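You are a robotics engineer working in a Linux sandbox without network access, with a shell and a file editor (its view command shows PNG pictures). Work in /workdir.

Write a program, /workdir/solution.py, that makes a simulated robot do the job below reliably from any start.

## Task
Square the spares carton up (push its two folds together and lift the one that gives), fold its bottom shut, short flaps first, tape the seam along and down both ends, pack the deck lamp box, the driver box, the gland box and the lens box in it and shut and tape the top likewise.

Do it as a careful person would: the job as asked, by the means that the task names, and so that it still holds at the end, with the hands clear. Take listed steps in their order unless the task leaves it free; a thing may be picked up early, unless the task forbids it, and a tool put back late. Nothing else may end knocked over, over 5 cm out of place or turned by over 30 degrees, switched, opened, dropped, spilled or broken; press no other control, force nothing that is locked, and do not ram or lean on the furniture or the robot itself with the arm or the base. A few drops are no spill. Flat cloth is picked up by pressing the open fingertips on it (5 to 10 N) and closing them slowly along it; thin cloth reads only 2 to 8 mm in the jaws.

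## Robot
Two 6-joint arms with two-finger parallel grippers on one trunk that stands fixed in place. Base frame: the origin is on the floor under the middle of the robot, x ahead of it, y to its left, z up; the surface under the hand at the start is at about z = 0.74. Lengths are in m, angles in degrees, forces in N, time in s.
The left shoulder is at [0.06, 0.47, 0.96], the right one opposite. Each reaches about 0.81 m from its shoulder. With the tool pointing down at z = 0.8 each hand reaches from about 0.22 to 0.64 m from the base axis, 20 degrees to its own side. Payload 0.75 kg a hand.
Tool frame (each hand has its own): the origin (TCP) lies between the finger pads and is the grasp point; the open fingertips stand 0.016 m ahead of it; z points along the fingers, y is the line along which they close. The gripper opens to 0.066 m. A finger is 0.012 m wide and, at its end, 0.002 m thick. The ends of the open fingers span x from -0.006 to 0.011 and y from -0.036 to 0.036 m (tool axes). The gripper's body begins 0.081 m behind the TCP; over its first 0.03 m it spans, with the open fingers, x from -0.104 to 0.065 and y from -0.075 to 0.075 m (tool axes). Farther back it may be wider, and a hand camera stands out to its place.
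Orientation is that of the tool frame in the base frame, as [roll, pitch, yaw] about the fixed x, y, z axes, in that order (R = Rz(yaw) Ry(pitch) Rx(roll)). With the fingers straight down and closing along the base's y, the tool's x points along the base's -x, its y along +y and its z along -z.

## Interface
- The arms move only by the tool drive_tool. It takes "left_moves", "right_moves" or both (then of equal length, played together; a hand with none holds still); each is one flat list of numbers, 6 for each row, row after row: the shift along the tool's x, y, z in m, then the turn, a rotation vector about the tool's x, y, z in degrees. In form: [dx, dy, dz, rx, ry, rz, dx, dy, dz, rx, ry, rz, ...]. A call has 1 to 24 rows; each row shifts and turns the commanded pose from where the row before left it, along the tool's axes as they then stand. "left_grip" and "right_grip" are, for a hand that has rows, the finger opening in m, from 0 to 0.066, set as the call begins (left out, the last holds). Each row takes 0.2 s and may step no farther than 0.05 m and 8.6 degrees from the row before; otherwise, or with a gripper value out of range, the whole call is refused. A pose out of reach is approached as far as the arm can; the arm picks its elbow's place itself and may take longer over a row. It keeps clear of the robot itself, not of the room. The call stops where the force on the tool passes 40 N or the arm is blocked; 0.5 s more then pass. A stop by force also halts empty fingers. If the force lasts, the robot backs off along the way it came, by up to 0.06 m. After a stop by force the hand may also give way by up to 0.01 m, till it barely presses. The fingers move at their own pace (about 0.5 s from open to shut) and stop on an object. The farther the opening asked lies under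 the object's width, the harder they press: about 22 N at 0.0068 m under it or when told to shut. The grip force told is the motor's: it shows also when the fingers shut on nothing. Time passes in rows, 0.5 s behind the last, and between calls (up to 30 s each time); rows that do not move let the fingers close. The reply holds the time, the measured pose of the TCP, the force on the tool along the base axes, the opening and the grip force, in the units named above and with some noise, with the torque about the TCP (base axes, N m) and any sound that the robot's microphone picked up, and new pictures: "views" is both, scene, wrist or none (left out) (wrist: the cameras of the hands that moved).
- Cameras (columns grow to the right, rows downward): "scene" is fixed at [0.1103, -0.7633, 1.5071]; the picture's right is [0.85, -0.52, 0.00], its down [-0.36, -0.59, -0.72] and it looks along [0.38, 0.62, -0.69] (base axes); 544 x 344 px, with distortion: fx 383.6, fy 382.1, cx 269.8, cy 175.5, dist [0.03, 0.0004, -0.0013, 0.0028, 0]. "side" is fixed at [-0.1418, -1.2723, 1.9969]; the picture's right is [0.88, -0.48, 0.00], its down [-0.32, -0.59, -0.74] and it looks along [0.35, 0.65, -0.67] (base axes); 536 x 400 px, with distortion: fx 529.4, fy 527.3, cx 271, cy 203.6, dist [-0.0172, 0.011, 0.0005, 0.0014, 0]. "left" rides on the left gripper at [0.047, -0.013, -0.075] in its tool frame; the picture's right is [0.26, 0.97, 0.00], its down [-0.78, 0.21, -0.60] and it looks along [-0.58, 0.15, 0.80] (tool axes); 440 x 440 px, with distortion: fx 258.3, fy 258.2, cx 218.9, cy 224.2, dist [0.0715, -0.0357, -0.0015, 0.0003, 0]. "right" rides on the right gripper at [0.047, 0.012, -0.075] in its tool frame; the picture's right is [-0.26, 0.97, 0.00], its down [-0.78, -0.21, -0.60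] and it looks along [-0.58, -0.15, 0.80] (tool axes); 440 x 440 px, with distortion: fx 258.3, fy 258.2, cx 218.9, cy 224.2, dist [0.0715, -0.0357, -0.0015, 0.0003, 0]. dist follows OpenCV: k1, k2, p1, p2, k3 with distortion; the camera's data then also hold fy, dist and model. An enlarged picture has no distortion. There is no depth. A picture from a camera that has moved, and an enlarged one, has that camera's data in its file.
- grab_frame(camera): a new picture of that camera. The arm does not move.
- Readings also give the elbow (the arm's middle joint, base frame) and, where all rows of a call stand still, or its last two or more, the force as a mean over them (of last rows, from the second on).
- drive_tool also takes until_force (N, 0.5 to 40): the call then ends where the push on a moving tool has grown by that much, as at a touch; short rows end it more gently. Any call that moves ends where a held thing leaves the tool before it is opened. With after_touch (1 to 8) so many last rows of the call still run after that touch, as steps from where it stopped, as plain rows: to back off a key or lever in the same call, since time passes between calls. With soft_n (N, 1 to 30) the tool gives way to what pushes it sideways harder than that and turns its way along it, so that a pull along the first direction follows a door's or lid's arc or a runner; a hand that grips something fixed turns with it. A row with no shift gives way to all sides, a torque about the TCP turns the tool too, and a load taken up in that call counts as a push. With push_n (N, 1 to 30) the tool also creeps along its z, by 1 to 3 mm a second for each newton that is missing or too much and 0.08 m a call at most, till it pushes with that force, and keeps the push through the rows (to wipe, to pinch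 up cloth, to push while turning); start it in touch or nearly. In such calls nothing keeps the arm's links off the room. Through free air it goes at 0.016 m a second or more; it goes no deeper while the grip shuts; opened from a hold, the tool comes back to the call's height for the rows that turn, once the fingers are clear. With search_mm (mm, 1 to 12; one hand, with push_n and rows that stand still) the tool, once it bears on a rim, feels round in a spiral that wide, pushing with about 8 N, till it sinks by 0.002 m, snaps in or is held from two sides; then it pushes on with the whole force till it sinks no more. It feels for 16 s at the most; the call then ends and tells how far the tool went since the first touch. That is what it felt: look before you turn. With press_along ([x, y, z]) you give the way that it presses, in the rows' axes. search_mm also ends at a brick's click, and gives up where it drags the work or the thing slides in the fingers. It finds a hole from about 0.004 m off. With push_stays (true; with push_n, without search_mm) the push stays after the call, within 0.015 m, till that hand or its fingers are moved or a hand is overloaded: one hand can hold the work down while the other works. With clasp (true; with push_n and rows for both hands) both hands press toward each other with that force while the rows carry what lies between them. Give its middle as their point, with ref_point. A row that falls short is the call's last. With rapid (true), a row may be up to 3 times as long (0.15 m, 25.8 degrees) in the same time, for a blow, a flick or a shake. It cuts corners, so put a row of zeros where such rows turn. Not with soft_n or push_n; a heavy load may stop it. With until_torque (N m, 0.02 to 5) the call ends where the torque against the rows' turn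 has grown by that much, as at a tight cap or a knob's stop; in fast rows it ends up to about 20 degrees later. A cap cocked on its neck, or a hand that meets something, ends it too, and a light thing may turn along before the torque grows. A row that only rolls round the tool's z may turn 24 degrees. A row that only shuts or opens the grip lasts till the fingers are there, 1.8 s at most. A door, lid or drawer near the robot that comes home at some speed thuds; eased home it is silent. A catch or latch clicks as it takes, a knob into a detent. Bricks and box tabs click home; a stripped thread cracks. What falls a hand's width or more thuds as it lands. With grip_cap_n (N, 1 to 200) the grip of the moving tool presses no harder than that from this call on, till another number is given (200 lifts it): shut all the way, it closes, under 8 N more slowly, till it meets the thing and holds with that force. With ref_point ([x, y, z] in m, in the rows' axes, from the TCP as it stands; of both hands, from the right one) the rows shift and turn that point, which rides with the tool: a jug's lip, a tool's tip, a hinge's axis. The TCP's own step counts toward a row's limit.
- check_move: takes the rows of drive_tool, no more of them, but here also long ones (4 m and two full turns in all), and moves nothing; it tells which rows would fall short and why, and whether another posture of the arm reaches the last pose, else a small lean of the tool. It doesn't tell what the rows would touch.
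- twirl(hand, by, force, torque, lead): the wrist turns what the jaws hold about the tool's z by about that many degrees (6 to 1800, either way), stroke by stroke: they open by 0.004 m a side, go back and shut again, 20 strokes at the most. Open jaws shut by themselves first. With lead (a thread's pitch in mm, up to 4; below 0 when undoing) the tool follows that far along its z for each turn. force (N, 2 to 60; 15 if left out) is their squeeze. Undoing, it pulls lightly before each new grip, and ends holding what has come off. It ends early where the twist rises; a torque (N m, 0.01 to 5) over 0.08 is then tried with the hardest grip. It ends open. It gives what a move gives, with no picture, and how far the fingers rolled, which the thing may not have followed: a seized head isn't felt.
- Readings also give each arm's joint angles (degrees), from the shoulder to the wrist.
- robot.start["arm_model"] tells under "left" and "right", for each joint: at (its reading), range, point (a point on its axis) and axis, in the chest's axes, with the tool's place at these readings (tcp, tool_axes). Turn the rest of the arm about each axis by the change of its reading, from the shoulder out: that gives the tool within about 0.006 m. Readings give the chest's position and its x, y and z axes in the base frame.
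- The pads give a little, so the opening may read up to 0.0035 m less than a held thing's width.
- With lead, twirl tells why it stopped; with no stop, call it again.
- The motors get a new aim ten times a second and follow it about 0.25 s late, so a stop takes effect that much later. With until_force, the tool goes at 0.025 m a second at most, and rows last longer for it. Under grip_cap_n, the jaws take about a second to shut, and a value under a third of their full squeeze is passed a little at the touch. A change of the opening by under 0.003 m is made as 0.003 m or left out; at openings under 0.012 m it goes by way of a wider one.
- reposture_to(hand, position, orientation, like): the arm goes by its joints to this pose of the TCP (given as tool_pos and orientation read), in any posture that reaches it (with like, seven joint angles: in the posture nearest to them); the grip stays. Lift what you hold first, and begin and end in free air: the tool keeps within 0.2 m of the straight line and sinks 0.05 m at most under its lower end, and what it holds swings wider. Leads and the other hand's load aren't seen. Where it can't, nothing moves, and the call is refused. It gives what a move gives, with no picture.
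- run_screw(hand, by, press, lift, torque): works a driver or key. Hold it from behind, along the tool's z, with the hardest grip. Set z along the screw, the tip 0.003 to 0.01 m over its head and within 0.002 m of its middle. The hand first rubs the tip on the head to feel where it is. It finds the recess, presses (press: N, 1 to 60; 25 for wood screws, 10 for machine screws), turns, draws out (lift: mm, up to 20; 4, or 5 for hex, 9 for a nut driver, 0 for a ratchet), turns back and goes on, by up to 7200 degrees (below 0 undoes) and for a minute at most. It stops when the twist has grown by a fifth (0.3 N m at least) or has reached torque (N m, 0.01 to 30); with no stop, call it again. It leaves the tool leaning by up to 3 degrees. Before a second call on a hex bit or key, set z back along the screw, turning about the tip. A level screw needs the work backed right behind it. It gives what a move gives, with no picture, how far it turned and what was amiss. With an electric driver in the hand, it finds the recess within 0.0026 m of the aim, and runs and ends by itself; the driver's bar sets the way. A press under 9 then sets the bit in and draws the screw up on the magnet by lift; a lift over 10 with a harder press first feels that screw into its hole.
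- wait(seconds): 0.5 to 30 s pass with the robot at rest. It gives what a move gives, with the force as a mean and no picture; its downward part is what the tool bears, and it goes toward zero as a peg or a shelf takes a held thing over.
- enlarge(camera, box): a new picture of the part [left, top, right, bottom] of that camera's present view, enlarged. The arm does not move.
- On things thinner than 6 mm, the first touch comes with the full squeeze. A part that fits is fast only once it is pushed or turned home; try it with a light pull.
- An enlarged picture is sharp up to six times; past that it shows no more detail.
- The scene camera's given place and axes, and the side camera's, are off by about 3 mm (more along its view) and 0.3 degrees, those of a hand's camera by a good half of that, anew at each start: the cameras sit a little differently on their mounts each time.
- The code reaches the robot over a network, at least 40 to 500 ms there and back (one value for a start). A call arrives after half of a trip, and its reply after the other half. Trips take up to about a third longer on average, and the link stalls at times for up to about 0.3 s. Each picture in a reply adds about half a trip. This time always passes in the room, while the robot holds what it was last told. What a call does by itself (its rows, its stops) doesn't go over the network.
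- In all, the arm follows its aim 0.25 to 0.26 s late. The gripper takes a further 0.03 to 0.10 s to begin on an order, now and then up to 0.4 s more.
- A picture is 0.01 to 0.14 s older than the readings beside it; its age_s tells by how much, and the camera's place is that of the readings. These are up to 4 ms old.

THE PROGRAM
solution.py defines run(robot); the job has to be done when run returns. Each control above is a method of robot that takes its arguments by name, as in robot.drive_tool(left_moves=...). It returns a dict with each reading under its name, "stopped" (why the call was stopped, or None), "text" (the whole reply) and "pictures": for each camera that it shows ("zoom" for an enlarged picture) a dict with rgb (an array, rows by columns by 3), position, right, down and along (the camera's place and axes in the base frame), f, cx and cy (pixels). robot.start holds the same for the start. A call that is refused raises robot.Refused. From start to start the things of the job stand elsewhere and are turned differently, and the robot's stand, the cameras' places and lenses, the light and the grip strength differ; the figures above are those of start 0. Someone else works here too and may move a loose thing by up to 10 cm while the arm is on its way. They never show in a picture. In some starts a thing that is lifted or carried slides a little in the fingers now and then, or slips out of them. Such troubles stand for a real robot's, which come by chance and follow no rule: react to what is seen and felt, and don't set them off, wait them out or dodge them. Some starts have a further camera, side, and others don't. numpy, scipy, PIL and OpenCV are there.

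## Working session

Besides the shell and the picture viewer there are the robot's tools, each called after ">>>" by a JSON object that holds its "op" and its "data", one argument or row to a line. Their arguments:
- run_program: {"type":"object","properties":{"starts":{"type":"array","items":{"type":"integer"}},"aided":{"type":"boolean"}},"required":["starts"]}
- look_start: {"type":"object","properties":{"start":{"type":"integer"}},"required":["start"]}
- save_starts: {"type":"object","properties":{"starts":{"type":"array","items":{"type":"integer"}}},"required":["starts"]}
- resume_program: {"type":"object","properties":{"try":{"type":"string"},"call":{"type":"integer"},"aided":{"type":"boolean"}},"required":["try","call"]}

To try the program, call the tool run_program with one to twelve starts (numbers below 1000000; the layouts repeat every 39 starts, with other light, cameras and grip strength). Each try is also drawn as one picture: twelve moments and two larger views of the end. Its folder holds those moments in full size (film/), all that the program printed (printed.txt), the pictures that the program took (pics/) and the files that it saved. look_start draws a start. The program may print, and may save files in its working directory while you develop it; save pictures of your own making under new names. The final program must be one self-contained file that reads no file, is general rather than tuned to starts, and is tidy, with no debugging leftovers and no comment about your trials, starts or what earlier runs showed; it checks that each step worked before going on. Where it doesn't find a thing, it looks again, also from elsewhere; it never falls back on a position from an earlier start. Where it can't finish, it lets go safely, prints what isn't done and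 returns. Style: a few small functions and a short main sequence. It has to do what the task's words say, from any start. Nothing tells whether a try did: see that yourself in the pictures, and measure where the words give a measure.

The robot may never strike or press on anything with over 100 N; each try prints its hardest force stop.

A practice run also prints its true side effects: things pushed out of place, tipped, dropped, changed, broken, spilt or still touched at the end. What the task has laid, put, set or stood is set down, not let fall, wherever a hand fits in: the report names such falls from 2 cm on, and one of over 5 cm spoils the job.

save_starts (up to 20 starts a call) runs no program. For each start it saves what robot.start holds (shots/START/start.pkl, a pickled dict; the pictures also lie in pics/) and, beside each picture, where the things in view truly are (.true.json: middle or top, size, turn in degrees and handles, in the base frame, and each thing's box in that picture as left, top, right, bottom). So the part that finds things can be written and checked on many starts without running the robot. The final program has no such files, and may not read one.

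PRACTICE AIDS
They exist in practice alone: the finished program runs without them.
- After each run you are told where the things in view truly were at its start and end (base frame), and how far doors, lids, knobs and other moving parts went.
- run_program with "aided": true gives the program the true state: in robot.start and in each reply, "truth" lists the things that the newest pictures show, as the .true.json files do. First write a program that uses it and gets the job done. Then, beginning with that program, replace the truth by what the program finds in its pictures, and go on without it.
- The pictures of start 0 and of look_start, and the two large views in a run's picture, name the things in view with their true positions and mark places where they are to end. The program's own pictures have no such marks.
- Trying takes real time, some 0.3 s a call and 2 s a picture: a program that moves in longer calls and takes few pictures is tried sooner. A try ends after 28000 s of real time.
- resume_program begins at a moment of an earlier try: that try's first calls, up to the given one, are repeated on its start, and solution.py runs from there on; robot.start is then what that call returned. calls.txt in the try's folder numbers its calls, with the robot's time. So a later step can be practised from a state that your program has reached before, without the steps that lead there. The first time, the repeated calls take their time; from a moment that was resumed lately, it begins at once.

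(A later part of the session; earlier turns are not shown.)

View /workdir/pics/t.png

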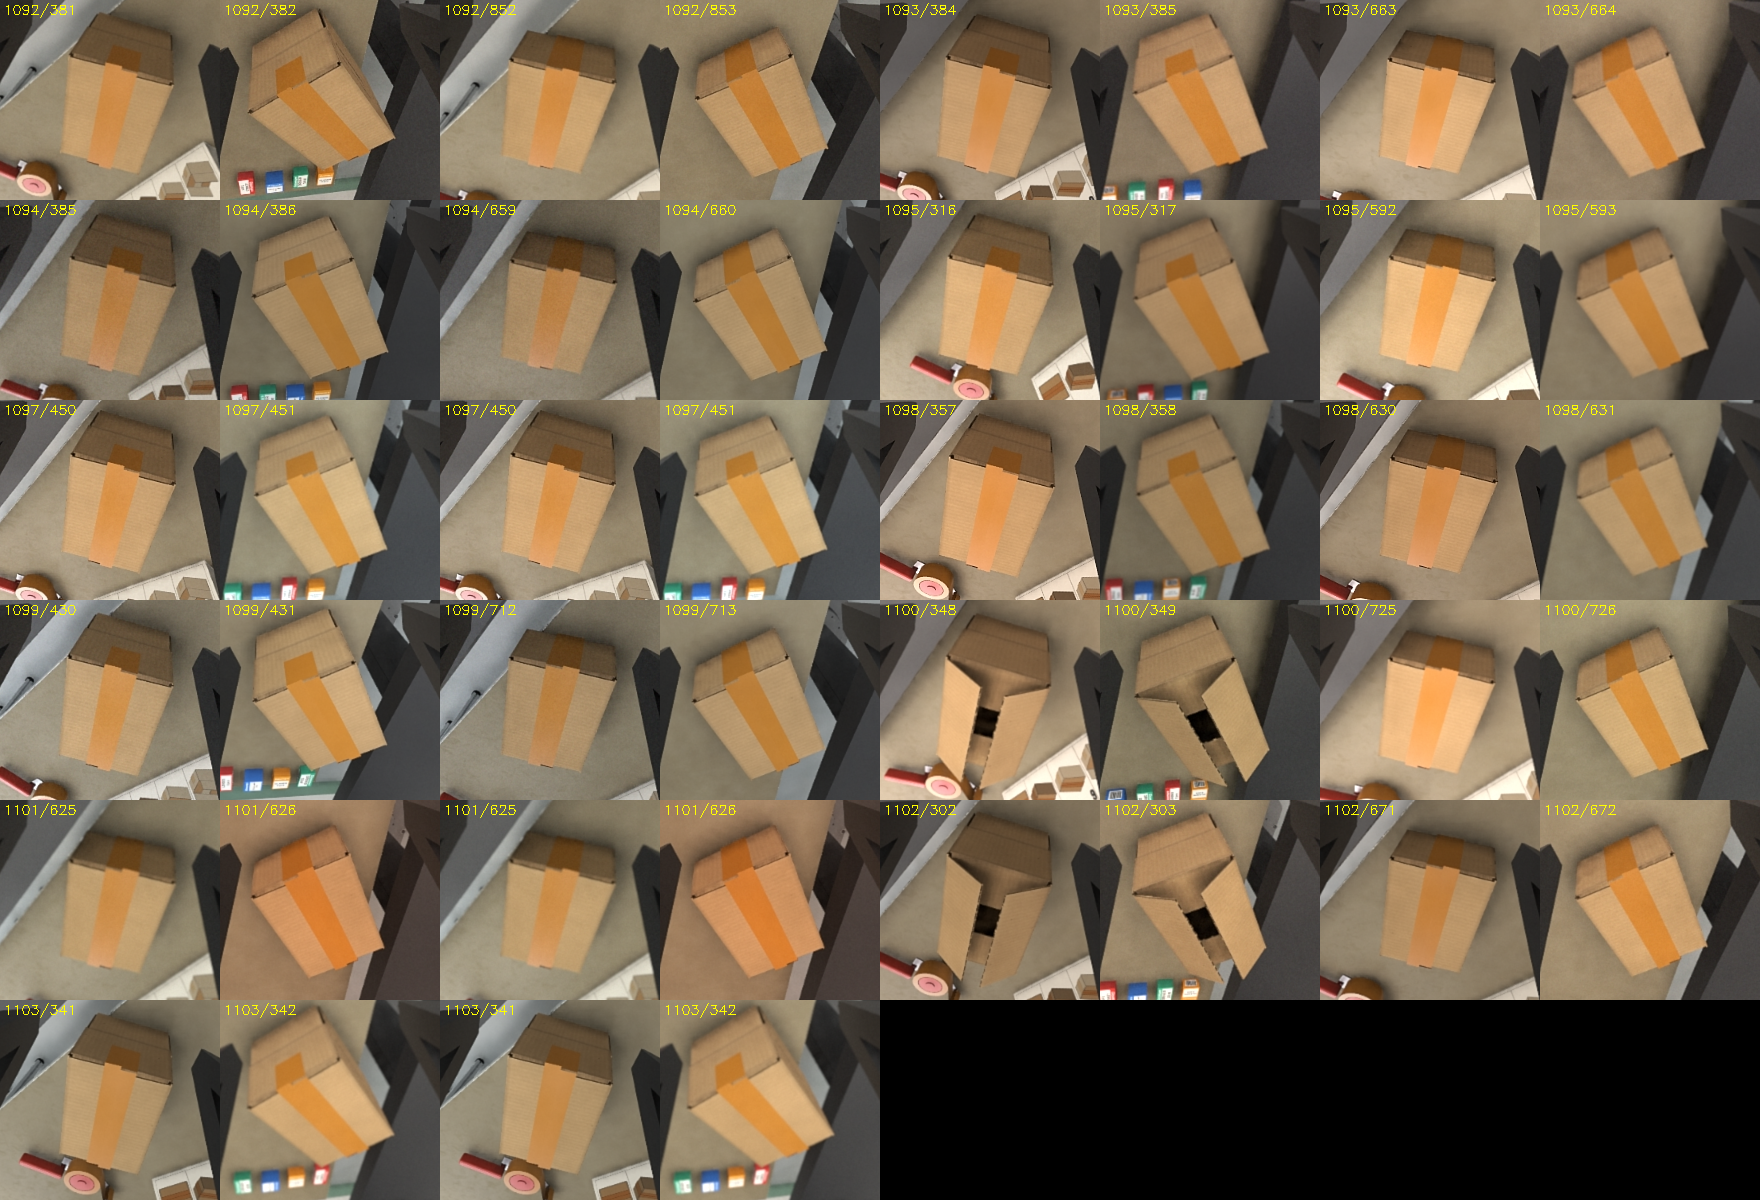

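```bash
cd /workdir; md5sum solution.py dev/final_100.py; ls runs | tail -15; cat /tmp/ua.py; cat /tmp/ut.py
```

```text
7251987e695842c21a491208b330d8a4  solution.py
7251987e695842c21a491208b330d8a4  dev/final_100.py
099_start24
099_start4
099_start9
100_start1092
100_start1093
100_start1094
100_start1095
100_start1096
100_start1097
100_start1098
100_start1099
100_start1100
100_start1101
100_start1102
100_start1103
import sys,json,glob
for f in ('core','sight','survey','things','find','steps','job'): exec(open('/workdir/dev/%s.py'%f).read())
np.set_printoptions(precision=3,suppress=True,linewidth=170)
def load(run,n):
    f=glob.glob('/workdir/runs/%s/pics/%03d_*.json'%(run,n))[0]; d=json.load(open(f)); d['rgb']=cv2.imread(f[:-4]+'png')[:,:,::-1]
    return View(d,f[:-5].split('_')[-1],None,[]),d
def nums(run): return sorted(int(f.split('/')[-1][:3]) for f in glob.glob('/workdir/runs/%s/pics/*.json'%run) if f.split('/')[-1][:3]!='000')
def draw(v,d,panels,col=(0,255,0),im=None):
    im=d["rgb"][:,:,::-1].copy() if im is None else im
    for p in panels:
        u,w=v.pixels(p); cv2.polylines(im,[np.column_stack([u,w]).round().astype(np.int32)],True,col,1,cv2.LINE_AA)
    return im
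def sheet(run,ns,cols=4,sc=0.7):
    ims=[]
    for n in ns:
        im=np.ascontiguousarray(load(run,n)[1]['rgb'][:,:,::-1]); im=cv2.resize(im,None,fx=sc,fy=sc); cv2.putText(im,str(n),(3,14),0,0.5,(0,255,255),1); ims.append(im)
    ims+=[ims[0]*0]*(-len(ims)%cols)
    cv2.imwrite('/workdir/pics/t.png',np.vstack([np.hstack(ims[i:i+cols]) for i in range(0,len(ims),cols)]))
if __name__=='__main__':
    run=sys.argv[1]; N=nums(run); ns=eval(sys.argv[2]); print(ns); sheet(run,ns,*[eval(a) for a in sys.argv[3:]])
exec(open('/tmp/ub.py').read())
# tape sheet: for each run the two check pictures of bottom and top (last checks), cropped round the carton
def checks(run):
    N=nums(run); P=[n for n in N if n+1 in N and n-3 in N and n-2 in N and n-1 not in N and n>200]; return P
ims=[]
for run in sys.argv[2:]:
    run='%s_start%s'%(sys.argv[1],run); P=checks(run); print(run,P)
    for n in (P[:1]+P[-1:]):
        for k in (n,n+1):
            v,d=load(run,k); im=np.ascontiguousarray(d['rgb'][:,:,::-1]); x=110 if k==n else 130
            im=im[140:340,x-10:x+210].copy(); cv2.putText(im,'%s/%d'%(run[9:],k),(3,14),0,0.45,(0,255,255),1); ims.append(im)
grid(ims,8,1)
```

```bash
cd /workdir; cat runs/100_start1097/printed.txt | tail -60; grep -n "def tidy_gun" -A40 solution.py; grep -n "def take_gun" -A70 solution.py
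```

```text
Done: squaring the carton up.
Done: shutting its bottom.
Done: taping its bottom.
Broke off: a move was cut short (stopped in row 7 (left hand): the held thing left the tool; the commanded pose is now the measured one).
Done: packing the boxes.
Done: shutting its top.
Broke off: a thing is no longer where it was seen.
Broke off: a thing is no longer where it was seen.
Broke off: a thing is no longer where it was seen.
Broke off: a thing is no longer where it was seen.
Broke off: a thing is no longer where it was seen.
Broke off: a thing is no longer where it was seen.
Broke off: a thing is no longer where it was seen.
Broke off: a thing is no longer where it was seen.
Broke off: a thing is no longer where it was seen.
Gave up: the tape gun couldn't be put back. Not done: taping its top.
1764:def tidy_gun(rig, homes):
1765-    """See that the gun lies where it was found."""
1766-    for _ in range(4):
1767-        place = find_gun(rig)
1768-        if place is not None and steps_between(on_gun(place), homes[0], 0.022, 13) == 1:
1769-            return
1770-        hold_gun(rig, homes)
1771-        tried(rig, return_gun)
1772-    raise Failed("the tape gun couldn't be put back")
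1773-
1774-
1775-def tape(rig, carton, place):
1776-    """Tape the seam; a pass that leaves an end bare is made again, aimed a little to one side or the other."""
1777-    homes, passes = [], 0
1778-    for _ in range(7):
1779-        hold_gun(rig, homes)
1780-        passes += bool(tried(rig, lay_tape, carton, (0, -0.006, 0.006)[passes % 3]))
1781-        tidy_gun(rig, homes)
1782-        carton = see_carton(rig, carton.folded(88, 90, 90), carton.folded(88, 48, 48))
1783-        if is_taped(rig, carton):
1784-            return carton
1785-        carton = fold_shut(rig, carton, place)
1786-    raise Failed("the seam couldn't be taped")
1787-
1788-
1789-def pack_box(rig, name, waiting, carton, places):
1790-    """Pack a box, if it is found on the table. One that lies badly for that is first stood by the left arm,
1791-    and one that was missed twice is drawn clear of its neighbours, with the carton out of the way."""
1792-    misses = 0
1793-    for _ in range(9):
1794-        rig.go_home("right")
1795-        place = find_boxes(rig, [name], carton).get(name)
1796-        if place is None:
1797-            break
1798-        ready = misses < 2 and surely_reached(packing_grasps, name, place)
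1799-        carton = bring(rig, carton, *((places.packing, 1.3) if ready else (places.taping, 2)))
1800-        rig.go_home("right")
1801-        if ready:
1802-            packed, carton = tried(rig, pack, name, place, carton), see_carton(rig, carton)
1803-            if packed:
1804-                break
1363:def take_gun(rig, place, homes):
1364-    """Pick the gun up by its handle; it is to go back to where it was first taken from."""
1365-    grasp = close_in(rig, "right", place, spot_gun, lambda place: [on_gun(place)], 0.15)
1366-    homes.append(grasp)
1367-    rig.grip(right=0, squeeze=GUN_SQUEEZE)
1368-    if not 0.019 < rig.width("right") < 0.027:
1369-        raise Failed("the fingers missed the tape gun's handle")
1370-    arm = rig.arms["right"]
1371-    arm.load, arm.taken_from = (GUN_MASS, GUN_GRASP[1].T @ (GUN_MIDDLE - GUN_GRASP[0])), homes[0]
1372-    rig.move(right=up(grasp, 0.15), step=0.015)
1373-    rig.move(right=lifted(grasp), step=0.025)
1374-
1375-
1376-def laying_way(nose, az, length, roll, on_edge):
1377-    """Poses that put a hanging gun down, nose first: on a side if it stood on edge, else turned over."""
1378-    rows = (((25, 25), (38, 38), (52, 52), (65, 65)) if on_edge
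1379-            else ((18, 50), (30, 50), (42, 50), (52, 50), (66, 35), (78, 15), (90, 0)))
1380-    way = [(nose + length * (Z * cos(angle) - heading(az) * sin(angle)) + 0.027 * sin(angle) * Z,
1381-            spin(heading(az - 90) * lean) @ aim(az + 180, 90, roll)) for angle, lean in rows]
1382-    return [up(way[0], 0.06), *way]
1383-
1384-
1385-def fetching_way(middle, axes, home, failures):
1386-    """Poses that grasp a fallen gun by its handle's end, lift it till it hangs, and lay it down at home.
1387-    After each failure the grasp is nearer to the roll."""
1388-    ahead, on_edge = azimuth(axes[:, 0]), abs(axes[2, 2]) < 0.7
1389-    nose = vec(*home[0][:2], TABLE) + 0.195 * home[1] @ GUN_GRASP[1][0]
1390-    for aside, el, back, turn, roll, twist in itertools.product(
1391-            (0, 20, -20), (90, 108, 70, 55), HANDLE_HOLDS[failures % 3:], (0, 30), (0, 180), (90, -90) if on_edge else [0]):
1392-        point = middle - back * axes[:, 0] - 0.015 * Z
1393-        grasp = tips(vec(*point[:2], max(point[2], TABLE + 0.006)), spin(heading(ahead) * aside) @ aim(ahead, el, roll))
1394-        way = [up(grasp, 0.12), grasp, up(grasp, 0.1), (vec(*lifted(grasp)[0][:2], TABLE + 0.33), aim(ahead, 90, roll)),
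1395-               *laying_way(nose, azimuth(nose - home[0]) + turn, 0.242 + back, roll + twist, on_edge)]
1396-        if within_reach("right", way):
1397-            return way
1398-    raise Failed("the fallen tape gun is out of reach")
1399-
1400-
1401-def fetch_gun(rig, home, failures):
1402-    way = fetching_way(*find_handle(rig), home, failures)
1403-    rig.travel(right=way)
1404-    rig.move(right=way[1], step=0.02)
1405-    rig.settle(right=way[1])
1406-    rig.grip(right=0, squeeze=GUN_SQUEEZE)
1407-    for poses, share in ((way[2:3], 0.5), (way[3:6], 1), (way[6:], 0.5)):
1408-        if not 0.018 < rig.width("right") < 0.042:
1409-            raise Failed("the tape gun's handle isn't in the fingers")
1410-        rig.arms["right"].load = (share * GUN_MASS, vec(0, 0, 0))
1411-        with suppress(Failed):
1412-            rig.move(right=poses, step=0.015, turn=5)
1413-    rig.release("right")
1414-    rig.move(right=moved(way[-1], 0.05 * Z - 0.06 * way[-1][1][:, 2]), step=0.02)
1415-    return True
1416-
1417-
1418-def carrying(az, pitch=10):
1419-    """Joint angles that hold the right hand high, its jaws pointing upward by the pitch."""
1420-    return vec(az, -25, 125, 0, -10 - pitch, 0)
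1421-
1422-
1423-def right_the_gun(rig, carton):
1424-    """Point the jaws upward till the drooping gun has sunk square to them, and bring it to the carton."""
1425-    roller, pitch = Roller(rig, carton, GUN_GRASP), 58
1426-    for _ in range(3):
1427-        rig.swing("right", carrying(0, pitch))
1428-        rig.call("wait", seconds=1.5)
1429-        rig.reposture("right", *roller.path(roller.row, (-WALL, -LEG, -65, 6), (0, 0, 0, 0), (WALL, 0, 78, 15)))
1430-        roller.grasp = see_held_gun(rig, carton)
1431-        droop = np.degrees(np.arcsin(roller.grasp[1][0, 2]))
1432-        if droop < 4:
1433-            return roller
```

```bash
cd /workdir; grep -n "def close_in" -A45 solution.py; grep -n "def spot_gun" -A45 solution.py; grep -n "def find_gun" -A40 solution.py; grep -n "def hold_gun" -A32 solution.py; grep -n "def return_gun" -A32 solution.py; ls runs/100_start1097; tail -60 runs/100_start1097/calls.txt | cut -c1-160
```

```text
1101:def close_in(rig, hand, place, spot, grasps_at, lift):
1102-    """Put the open fingers round a thing, after a look from just above; gives the grasp."""
1103-    grasps = grasps_at(place)
1104-    for _ in range(3):
1105-        if not grasps:
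1106-            break
1107-        aimed = grasps[0]
1108-        rig.travel(**{hand: [hover(aimed), up(aimed, 0.05), aimed, up(aimed, lift)]})
1109-        open_fingers(rig, hand)
1110-        place = spot(rig.look(hand), place)
1111-        grasps = [] if place is None else grasps_at(place)
1112-        for grasp in grasps:
1113-            if steps_between(aimed, grasp, 0.02, 15) == 1:
1114-                rig.move(**{hand: [up(grasp, 0.05), grasp]}, step=0.025)
1115-                rig.settle(**{hand: grasp})
1116-                return grasp
1117-    raise Failed("a thing is no longer where it was seen")
1118-
1119-
1120-def drag_flat(rig, flat, place):
1121-    """Press on the flat carton and slide it to the place; to turn it too, both hands have to reach it."""
1122-    def path(hand, along, across):
1123-        count = int(max(norm((flat.place - place) / (0.04, 0.04, 7)), 1)) + 2
1124-        return [tips(c.at(along, across, 0.01), aim(c.az - 90 + 62 * MIRROR[hand], 74))
1125-                for c in (flat.toward(place, share) for share in np.linspace(0, 1, count))]
1126-
1127-    options = [{hand: path(hand, along, across) for hand, along in points.items()} for points in (
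1128-        {"left": 0.05, "right": -0.17}, {"right": -0.06}) for across in (0, 0.04, -0.04, 0.08)]
1129-    paths = next((paths for paths in options if all(within_reach(hand, [up(path[0], 0.1), *path])
1130-                                                    for hand, path in paths.items())), options[4])
1131-    if "left" not in paths:
1132-        rig.go_home("left")
1133-    rig.travel(**{hand: [up(path[0], 0.1), *path] for hand, path in paths.items()})
1134-    rig.move(**{hand: up(path[0], 0.03) for hand, path in paths.items()})
1135-    rig.bear(**paths)
1136-    rig.shift(**dict.fromkeys(paths, 0.1 * Z))
1137-
1138-
1139-def fold_hook(flat, angle, ahead, down, lean=28):
1140-    """Right fingertip at the flat carton's free fold, once that is lifted by the angle."""
1141-    across = np.clip(0.318 - flat.at(-0.262, 0, 0)[0], -0.02, 0.035)
1142-    point = flat.at(ahead - 0.112 - 0.15 * cos(angle), across, 0.15 * sin(angle) + 0.002 - down)
1143-    axes = spin(-flat.along * lean) @ aim(flat.az, 88, -45)
1144-    return tips(point + 0.033 * axes[:, 1] * np.sign(axes[:, 1] @ flat.along) + 0.006 * axes[:, 0], axes)
1145-
1146-
854:def spot_gun(view, last=None):
855-    """Place and turn of the tape gun on the table, if the view shows it."""
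856-    def model(place):
857-        return gun_model(vec(*place[:2], GUN_HEIGHT), spin(Z * place[2]))
858-
859-    colours = np.maximum(view.colour(*RED), view.colour(*ORANGE))
860-    for near in patches(view, colours, 0.04, 0.1, *surroundings(last, (0.18, -0.9), (0.72, -0.3))):
861-        image, scale = view.thing(near, 0.3), view.lens[0, 0] / norm(view.eye - vec(*near, TABLE)) / 1000
862-
863-        def handle(yaw):
864-            points = vec(*near, TABLE + 0.04) + np.linspace((-0.18, -0.027, 0), (-0.075, -0.027, 0), 12) @ spin(Z * yaw).T
865-            return np.nansum(view.sample(colours + 0.3 * image, points))
866-
867-        yaw = max(range(-180, 180, 4), key=handle)
868-        guess = vec(*near, yaw) - spin(Z * yaw) @ vec(0.034, 0.0095, 0)
869-        guesses = [guess + (0, 0, turn) for turn in (0, 8, -8)]
870-        place, quality = best_fit([view], [image], model, guesses if last is None else [last, *guesses],
871-                                  vec(0.02, 0.02, 15), [int(mm * scale) + 3 for mm in (25, 14, 8, 4, 2)], 0.7)
872-        if quality > (0.68 if last is None else 0.5):
873-            return place
874-    return None
875-
876-
877-def open_fingers(rig, *hands):
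878-    if any(rig.width(hand) < OPEN - 0.005 for hand in hands):
879-        rig.grip(**{hand: OPEN for hand in hands})
880-
881-
882-def look_at(rig, target, distance, **directions):
883-    """Views of the target by the named hands, each along its azimuth and elevation."""
884-    rig.travel(**{hand: [nearest_viewing_pose(hand, target, *direction, distance)] for hand, direction in directions.items()})
885-    open_fingers(rig, *directions)
886-    return [rig.look(hand) for hand in directions]
887-
888-
889-def views_from_both_sides(rig, target):
890-    for az, el, distance in ((58, 50, 0.43), (42, 60, 0.46), (70, 45, 0.46)):
891-        try:
892-            views = look_at(rig, target, distance, left=(-az, el), right=(az, el))
893-        except Failed:
894-            rig.go_home(*HANDS)
895-        else:
896-            yield views
897-
898-
899-def find_table_edge(rig):
934:def find_gun(rig):
935-    """Place and turn of the tape gun, if it lies on its side plate."""
936-    return next((place for place in map(spot_gun, gun_views(rig)) if place is not None), None)
937-
938-
939-def carved(views, colour, places):
940-    """Which places have the colour in all the views that show them, and in two at least."""
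941-    values = np.array([view.sample(view.unless_robot(view.colour(*colour)), places) for view in views])
942-    return ~(values < 0.5).any(0) & ((values >= 0.5).sum(0) > 1)
943-
944-
945-def spot_handle(views, near):
946-    """The middle and the axes of the gun's handle, the first toward the roll, however the gun lies."""
947-    def axes(values):
948-        return spin(Z * values[3]) @ spin(-Y * values[4]) @ spin(X * values[5])
949-
950-    places = vec(*near, TABLE) + np.moveaxis(np.mgrid[-0.22:0.22:0.005, -0.22:0.22:0.005, -0.02:0.3:0.005], 0, -1)
951-    labels, roll = ndimage.label(carved(views, RED, places))[0], places[carved(views, ROLL, places)]
952-    for label in np.flatnonzero(np.bincount(labels.ravel()) > 200)[1:]:
953-        points = places[labels == label]
954-        spreads, ways = zip(*[np.linalg.eigh(np.cov((points * kept).T)) for kept in ((1, 1, 1), (1, 1, 0))])
955-        if spreads[0][2] < 0.025 ** 2:
956-            continue
957-        values, quality = best_fit(
958-            views, [view.unless_robot(view.colour(*RED)) for view in views],
959-            lambda values: block(values[:3], axes(values), (0.129, 0.022, 0.034)),
960-            [vec(*points.mean(0), azimuth(way[:, 2]), np.degrees(np.arcsin(way[2, 2])), turn)
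961-             for way in ways for turn in (0, 90)],
962-            vec(0.01, 0.01, 0.01, 10, 15, 15), (14, 8, 5, 4))
963-        ahead, behind = (np.sum(np.linalg.norm(roll - values[:3] - far * axes(values)[:, 0], axis=1) < 0.08)
964-                         for far in (0.12, -0.12))
965-        if quality > 0.7 and max(ahead, behind) > 30:
966-            return values[:3], axes(values) @ spin(Z * 180 * (behind > ahead))
967-    return None
968-
969-
970-def find_handle(rig):
971-    for view in gun_views(rig):
972-        for near in patches(view, view.colour(*RED), 0.04, 0.06, (0.15, -0.95), (0.8, 0)):
973-            target = vec(*near, TABLE + 0.04)
974-            out = azimuth(target - SHOULDER["right"])
1749:def hold_gun(rig, homes):
1750-    """Take the gun up; one that has fallen badly is first fetched home and turned onto its side plate."""
1751-    misses = failures = 0
1752-    for _ in range(10):
1753-        place = find_gun(rig)
1754-        if homes and (place is None or misses > 1):
1755-            misses, failures = 0, 0 if tried(rig, fetch_gun, homes[0], failures) else failures + 1
1756-        elif place is not None:
1757-            tried(rig, take_gun, place, homes)
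1758-            misses += 1
1759-        if rig.holds("right"):
1760-            return
1761-    raise Failed("the tape gun couldn't be picked up")
1762-
1763-
1764-def tidy_gun(rig, homes):
1765-    """See that the gun lies where it was found."""
1766-    for _ in range(4):
1767-        place = find_gun(rig)
1768-        if place is not None and steps_between(on_gun(place), homes[0], 0.022, 13) == 1:
1769-            return
1770-        hold_gun(rig, homes)
1771-        tried(rig, return_gun)
1772-    raise Failed("the tape gun couldn't be put back")
1773-
1774-
1775-def tape(rig, carton, place):
1776-    """Tape the seam; a pass that leaves an end bare is made again, aimed a little to one side or the other."""
1777-    homes, passes = [], 0
1778-    for _ in range(7):
1779-        hold_gun(rig, homes)
1780-        passes += bool(tried(rig, lay_tape, carton, (0, -0.006, 0.006)[passes % 3]))
1781-        tidy_gun(rig, homes)
1438:def return_gun(rig):
1439-    """Lay the gun back, a little short of its place: it droops, and slides ahead as it settles."""
1440-    pose, q = rig.arms["right"].taken_from, rig.arms["right"].q
1441-    pose = moved(pose, -0.008 * pose[1] @ GUN_GRASP[1][0])
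1442-    if q[4] < 0:
1443-        way = [*np.linspace(q, carrying(q[0] * 0.75), 12), *np.linspace(carrying(q[0] * 0.75), carrying(0), 8)]
1444-        rig.move(right=[forward("right", each) for each in way], step=0.03)
1445-    rig.reposture("right", lifted(pose), up(pose, 0.16), pose)
1446-    rig.move(right=up(pose, 0.16), step=0.03)
1447-    with suppress(Failed):
1448-        rig.move(right=up(pose, 0.002), step=0.01)
1449-        rig.arms["right"].load = NO_LOAD
1450-        rig.move(right=pose)
1451-    rig.release("right")
1452-    rig.move(right=up(pose, 0.15))
1453-
1454-
1455-def hold_flaps(rig, carton):
1456-    """Press both long flaps flat with the open left fingers, either side of the gap between them."""
1457-    across = FLAP / 2 * (sin(carton.flaps[3]) - sin(carton.flaps[2]))
1458-    path = [tips(carton.at(0.01, share * across, carton.rim + height), aim(carton.az + 180, 45))
1459-            for share, height in ((1, 0.1), (1, 0.065), (1, 0.035), (0, -0.03))]
1460-    rig.travel(left=path)
1461-    rig.move(left=path[1], grips={"left": OPEN})
1462-    rig.settle(left=path[1])
1463-    rig.move(left=path[2:], step=0.008)
1464-    if not 0.026 < rig.at("left")[0][2] - path[-1][0][2] < 0.046:
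1465-        raise Failed("the flaps don't lie flat")
1466-
1467-
1468-def hold_aside(rig, carton):
1469-    """Move the left hand's hold off the seam, out of the roller's way."""
1470-    points = [carton.at(along, across, carton.rim + height)
calls.txt
film
film.png
pics
printed.txt
solution.py
1069 2046.2 s drive_tool
1070 2048.1 s drive_tool
1071 2052.9 s drive_tool
1072 2053.1 s grab_frame
1073 2059.3 s drive_tool
1074 2059.5 s grab_frame
1075 2062.6 s drive_tool
1076 2062.8 s grab_frame
1077 2069.3 s drive_tool
1078 2069.5 s grab_frame
1079 2075.1 s drive_tool
1080 2075.2 s grab_frame
1081 2080.4 s drive_tool
1082 2080.6 s grab_frame
1083 2083.5 s drive_tool
1084 2083.6 s grab_frame
1085 2085.7 s drive_tool
1086 2085.8 s grab_frame
1087 2087.7 s reposture_to
1088 2087.8 s grab_frame
1089 2094.7 s drive_tool
1090 2094.8 s grab_frame
1091 2096.7 s drive_tool
1092 2096.8 s grab_frame
1093 2099.0 s reposture_to
1094 2099.1 s grab_frame
1095 2104.3 s drive_tool
1096 2106.3 s drive_tool
1097 2107.1 s drive_tool
1098 2109.4 s drive_tool
1099 2111.4 s drive_tool
1100 2116.9 s drive_tool
1101 2122.3 s drive_tool
1102 2124.3 s drive_tool
1103 2129.8 s drive_tool
1104 2130.8 s drive_tool
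1105 2132.1 s drive_tool
1106 2133.9 s drive_tool
1107 2138.8 s drive_tool
1108 2138.9 s grab_frame
1109 2143.4 s drive_tool
1110 2143.6 s grab_frame
1111 2147.7 s drive_tool
1112 2147.8 s grab_frame
1113 2152.5 s drive_tool
1114 2152.6 s grab_frame
1115 2155.0 s drive_tool
1116 2155.8 s drive_tool
1117 2158.3 s drive_tool
1118 2161.1 s drive_tool
1119 2162.9 s drive_tool
1120 2163.9 s reposture_to
1121 2165.5 s drive_tool
1122 2169.4 s drive_tool
1123 2170.2 s drive_tool
1124 2171.8 s drive_tool
1125 2173.5 s drive_tool
1126 2174.7 s drive_tool
1127 2175.9 s drive_tool
1128 2178.6 s drive_tool
```

```bash
cd /workdir; ls runs/100_start1097/pics | grep png | tail -70 | tr '\n' ' '; cat /tmp/ub.py
```

```text
714_right.png 725_left.png 730_left.png 732_left.png 747_left.png 749_left.png 781_right.png 783_right.png 785_right.png 787_right.png 789_right.png 795_right.png 797_right.png 799_right.png 805_right.png 807_right.png 809_right.png 811_right.png 813_right.png 815_right.png 829_right.png 831_right.png 833_right.png 836_right.png 838_right.png 840_right.png 842_right.png 844_right.png 846_right.png 848_right.png 850_right.png 852_right.png 866_right.png 869_right.png 871_right.png 876_right.png 878_right.png 880_right.png 885_right.png 887_right.png 889_right.png 891_right.png 893_right.png 895_right.png 910_right.png 912_right.png 914_right.png 916_right.png 918_right.png 920_right.png 922_right.png 924_right.png 926_right.png 928_right.png 930_right.png 932_right.png 934_right.png 936_right.png 951_right.png 953_right.png 966_right.png 968_right.png 970_right.png 972_right.png 974_right.png 979_right.png 981_right.png 984_right.png 986_right.png 999_right.png exec(open('/tmp/ua.py').read().split('if __name')[0])
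import pickle,os
MOUNT={'left':np.column_stack([(0.26,0.97,0),(-0.78,0.21,-0.60),(-0.58,0.15,0.80)]),'right':np.column_stack([(-0.26,0.97,0),(-0.78,-0.21,-0.60),(-0.58,-0.15,0.80)])}
MOUNT={h:Rotation.from_matrix(m).as_matrix() for h,m in MOUNT.items()}
class Run:
    def __init__(s,run):
        s.run=run; s.N=nums(run); s.casts={h:[] for h in HANDS}; s.err=None; f='/tmp/cal_%s.pkl'%run
        views=[s.view(n) for n in s.N[:13]]
        if os.path.exists(f): s.err=pickle.load(open(f,'rb')); return
        place=spot_flat(views[:1]); good=[v for v in views[1:] if loose_fit(v,place)>0.85]
        l,r,place,ag=arm_errors(good,place); s.err={'left':l,'right':r}; pickle.dump(s.err,open(f,'wb')); print('cal',place,ag.sum(),l,r)
    def view(s,n):
        v,d=load(s.run,n); h=v.hand; R=v.axes@MOUNT[h].T; R=Rotation.from_matrix(R).as_matrix(); p=v.eye-R@vec(0.047,0.012*MIRROR[h],-0.075)
        v=View(d,h,best_posture(h,[(p,R)])[1],s.casts[h]); v.d=d
        if s.err: v.correct(s.err[h])
        return v
    def see(s,n,*exp):
        global views_from_both_sides
        s.vs=[s.view(n),s.view(n+1)]
        views_from_both_sides=lambda rig,t:[s.vs]
        return see_carton(None,*exp)
    def show(s,c): return np.hstack([draw(v,v.d,c.model()) for v in s.vs])
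def tell(c): return '%d %s %.1f sh%.1f %s'%(c.stance,np.round(c.place[:2]*1e3),c.az,c.shear,np.round(c.flaps))
def grid(ims,cols,sc):
    ims=ims+[ims[0]*0]*(-len(ims)%cols)
    cv2.imwrite('/workdir/pics/t.png',cv2.resize(np.vstack([np.hstack(ims[i:i+cols]) for i in range(0,len(ims),cols)]),None,fx=sc,fy=sc,interpolation=cv2.INTER_AREA))
```

```bash
cd /workdir; sed -i "s/int(f.split('\/')\[-1\]\[:3\]) for f/int(f.split('\/')[-1].split('_')[0]) for f/" /tmp/ua.py; grep -n "def nums" /tmp/ua.py; python3 /tmp/ua.py 100_start1097 "[n for n in N if n>775][:48]" 8 0.45; sed -n 915,936p solution.py
```

```text
7:def nums(run): return sorted(int(f.split('/')[-1].split('_')[0]) for f in glob.glob('/workdir/runs/%s/pics/*.json'%run) if f.split('/')[-1][:3]!='000')
[781, 783, 785, 787, 789, 795, 797, 799, 805, 807, 809, 811, 813, 815, 829, 831, 833, 836, 838, 840, 842, 844, 846, 848, 850, 852, 866, 869, 871, 876, 878, 880, 885, 887, 889, 891, 893, 895, 910, 912, 914, 916, 918, 920, 922, 924, 926, 928]
    while sights and len(boxes) < len(names):
        x, y, az = next((spots for name, spots in hints.items() if spots and name not in boxes), sights).pop(0)
        view, = look_at(rig, vec(x, y, TABLE), 0.48, left=(az, 62))
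        if carton:
            view.hide(view.covered(carton.model()))
        for name in set(names) - set(boxes):
            if (place := spot_box(name, view)) is not None:
                boxes[name] = place
            elif name not in hints and len(spots := glimpses(name, view)):
                hints[name] = [(*spots[0], az) for az in (-85, -120, -45)]
    return boxes


def gun_views(rig):
    """Views of the table to the right of the carton."""
    for x, y, az in ((0.42, -0.6, -10), (0.44, -0.36, 25), (0.4, -0.7, -35), (0.3, -0.5, 0), (0.58, -0.5, 0)):
        yield look_at(rig, vec(x, y, TABLE), 0.44, right=(az, 64))[0]


def find_gun(rig):
    """Place and turn of the tape gun, if it lies on its side plate."""
    return next((place for place in map(spot_gun, gun_views(rig)) if place is not None), None)
```

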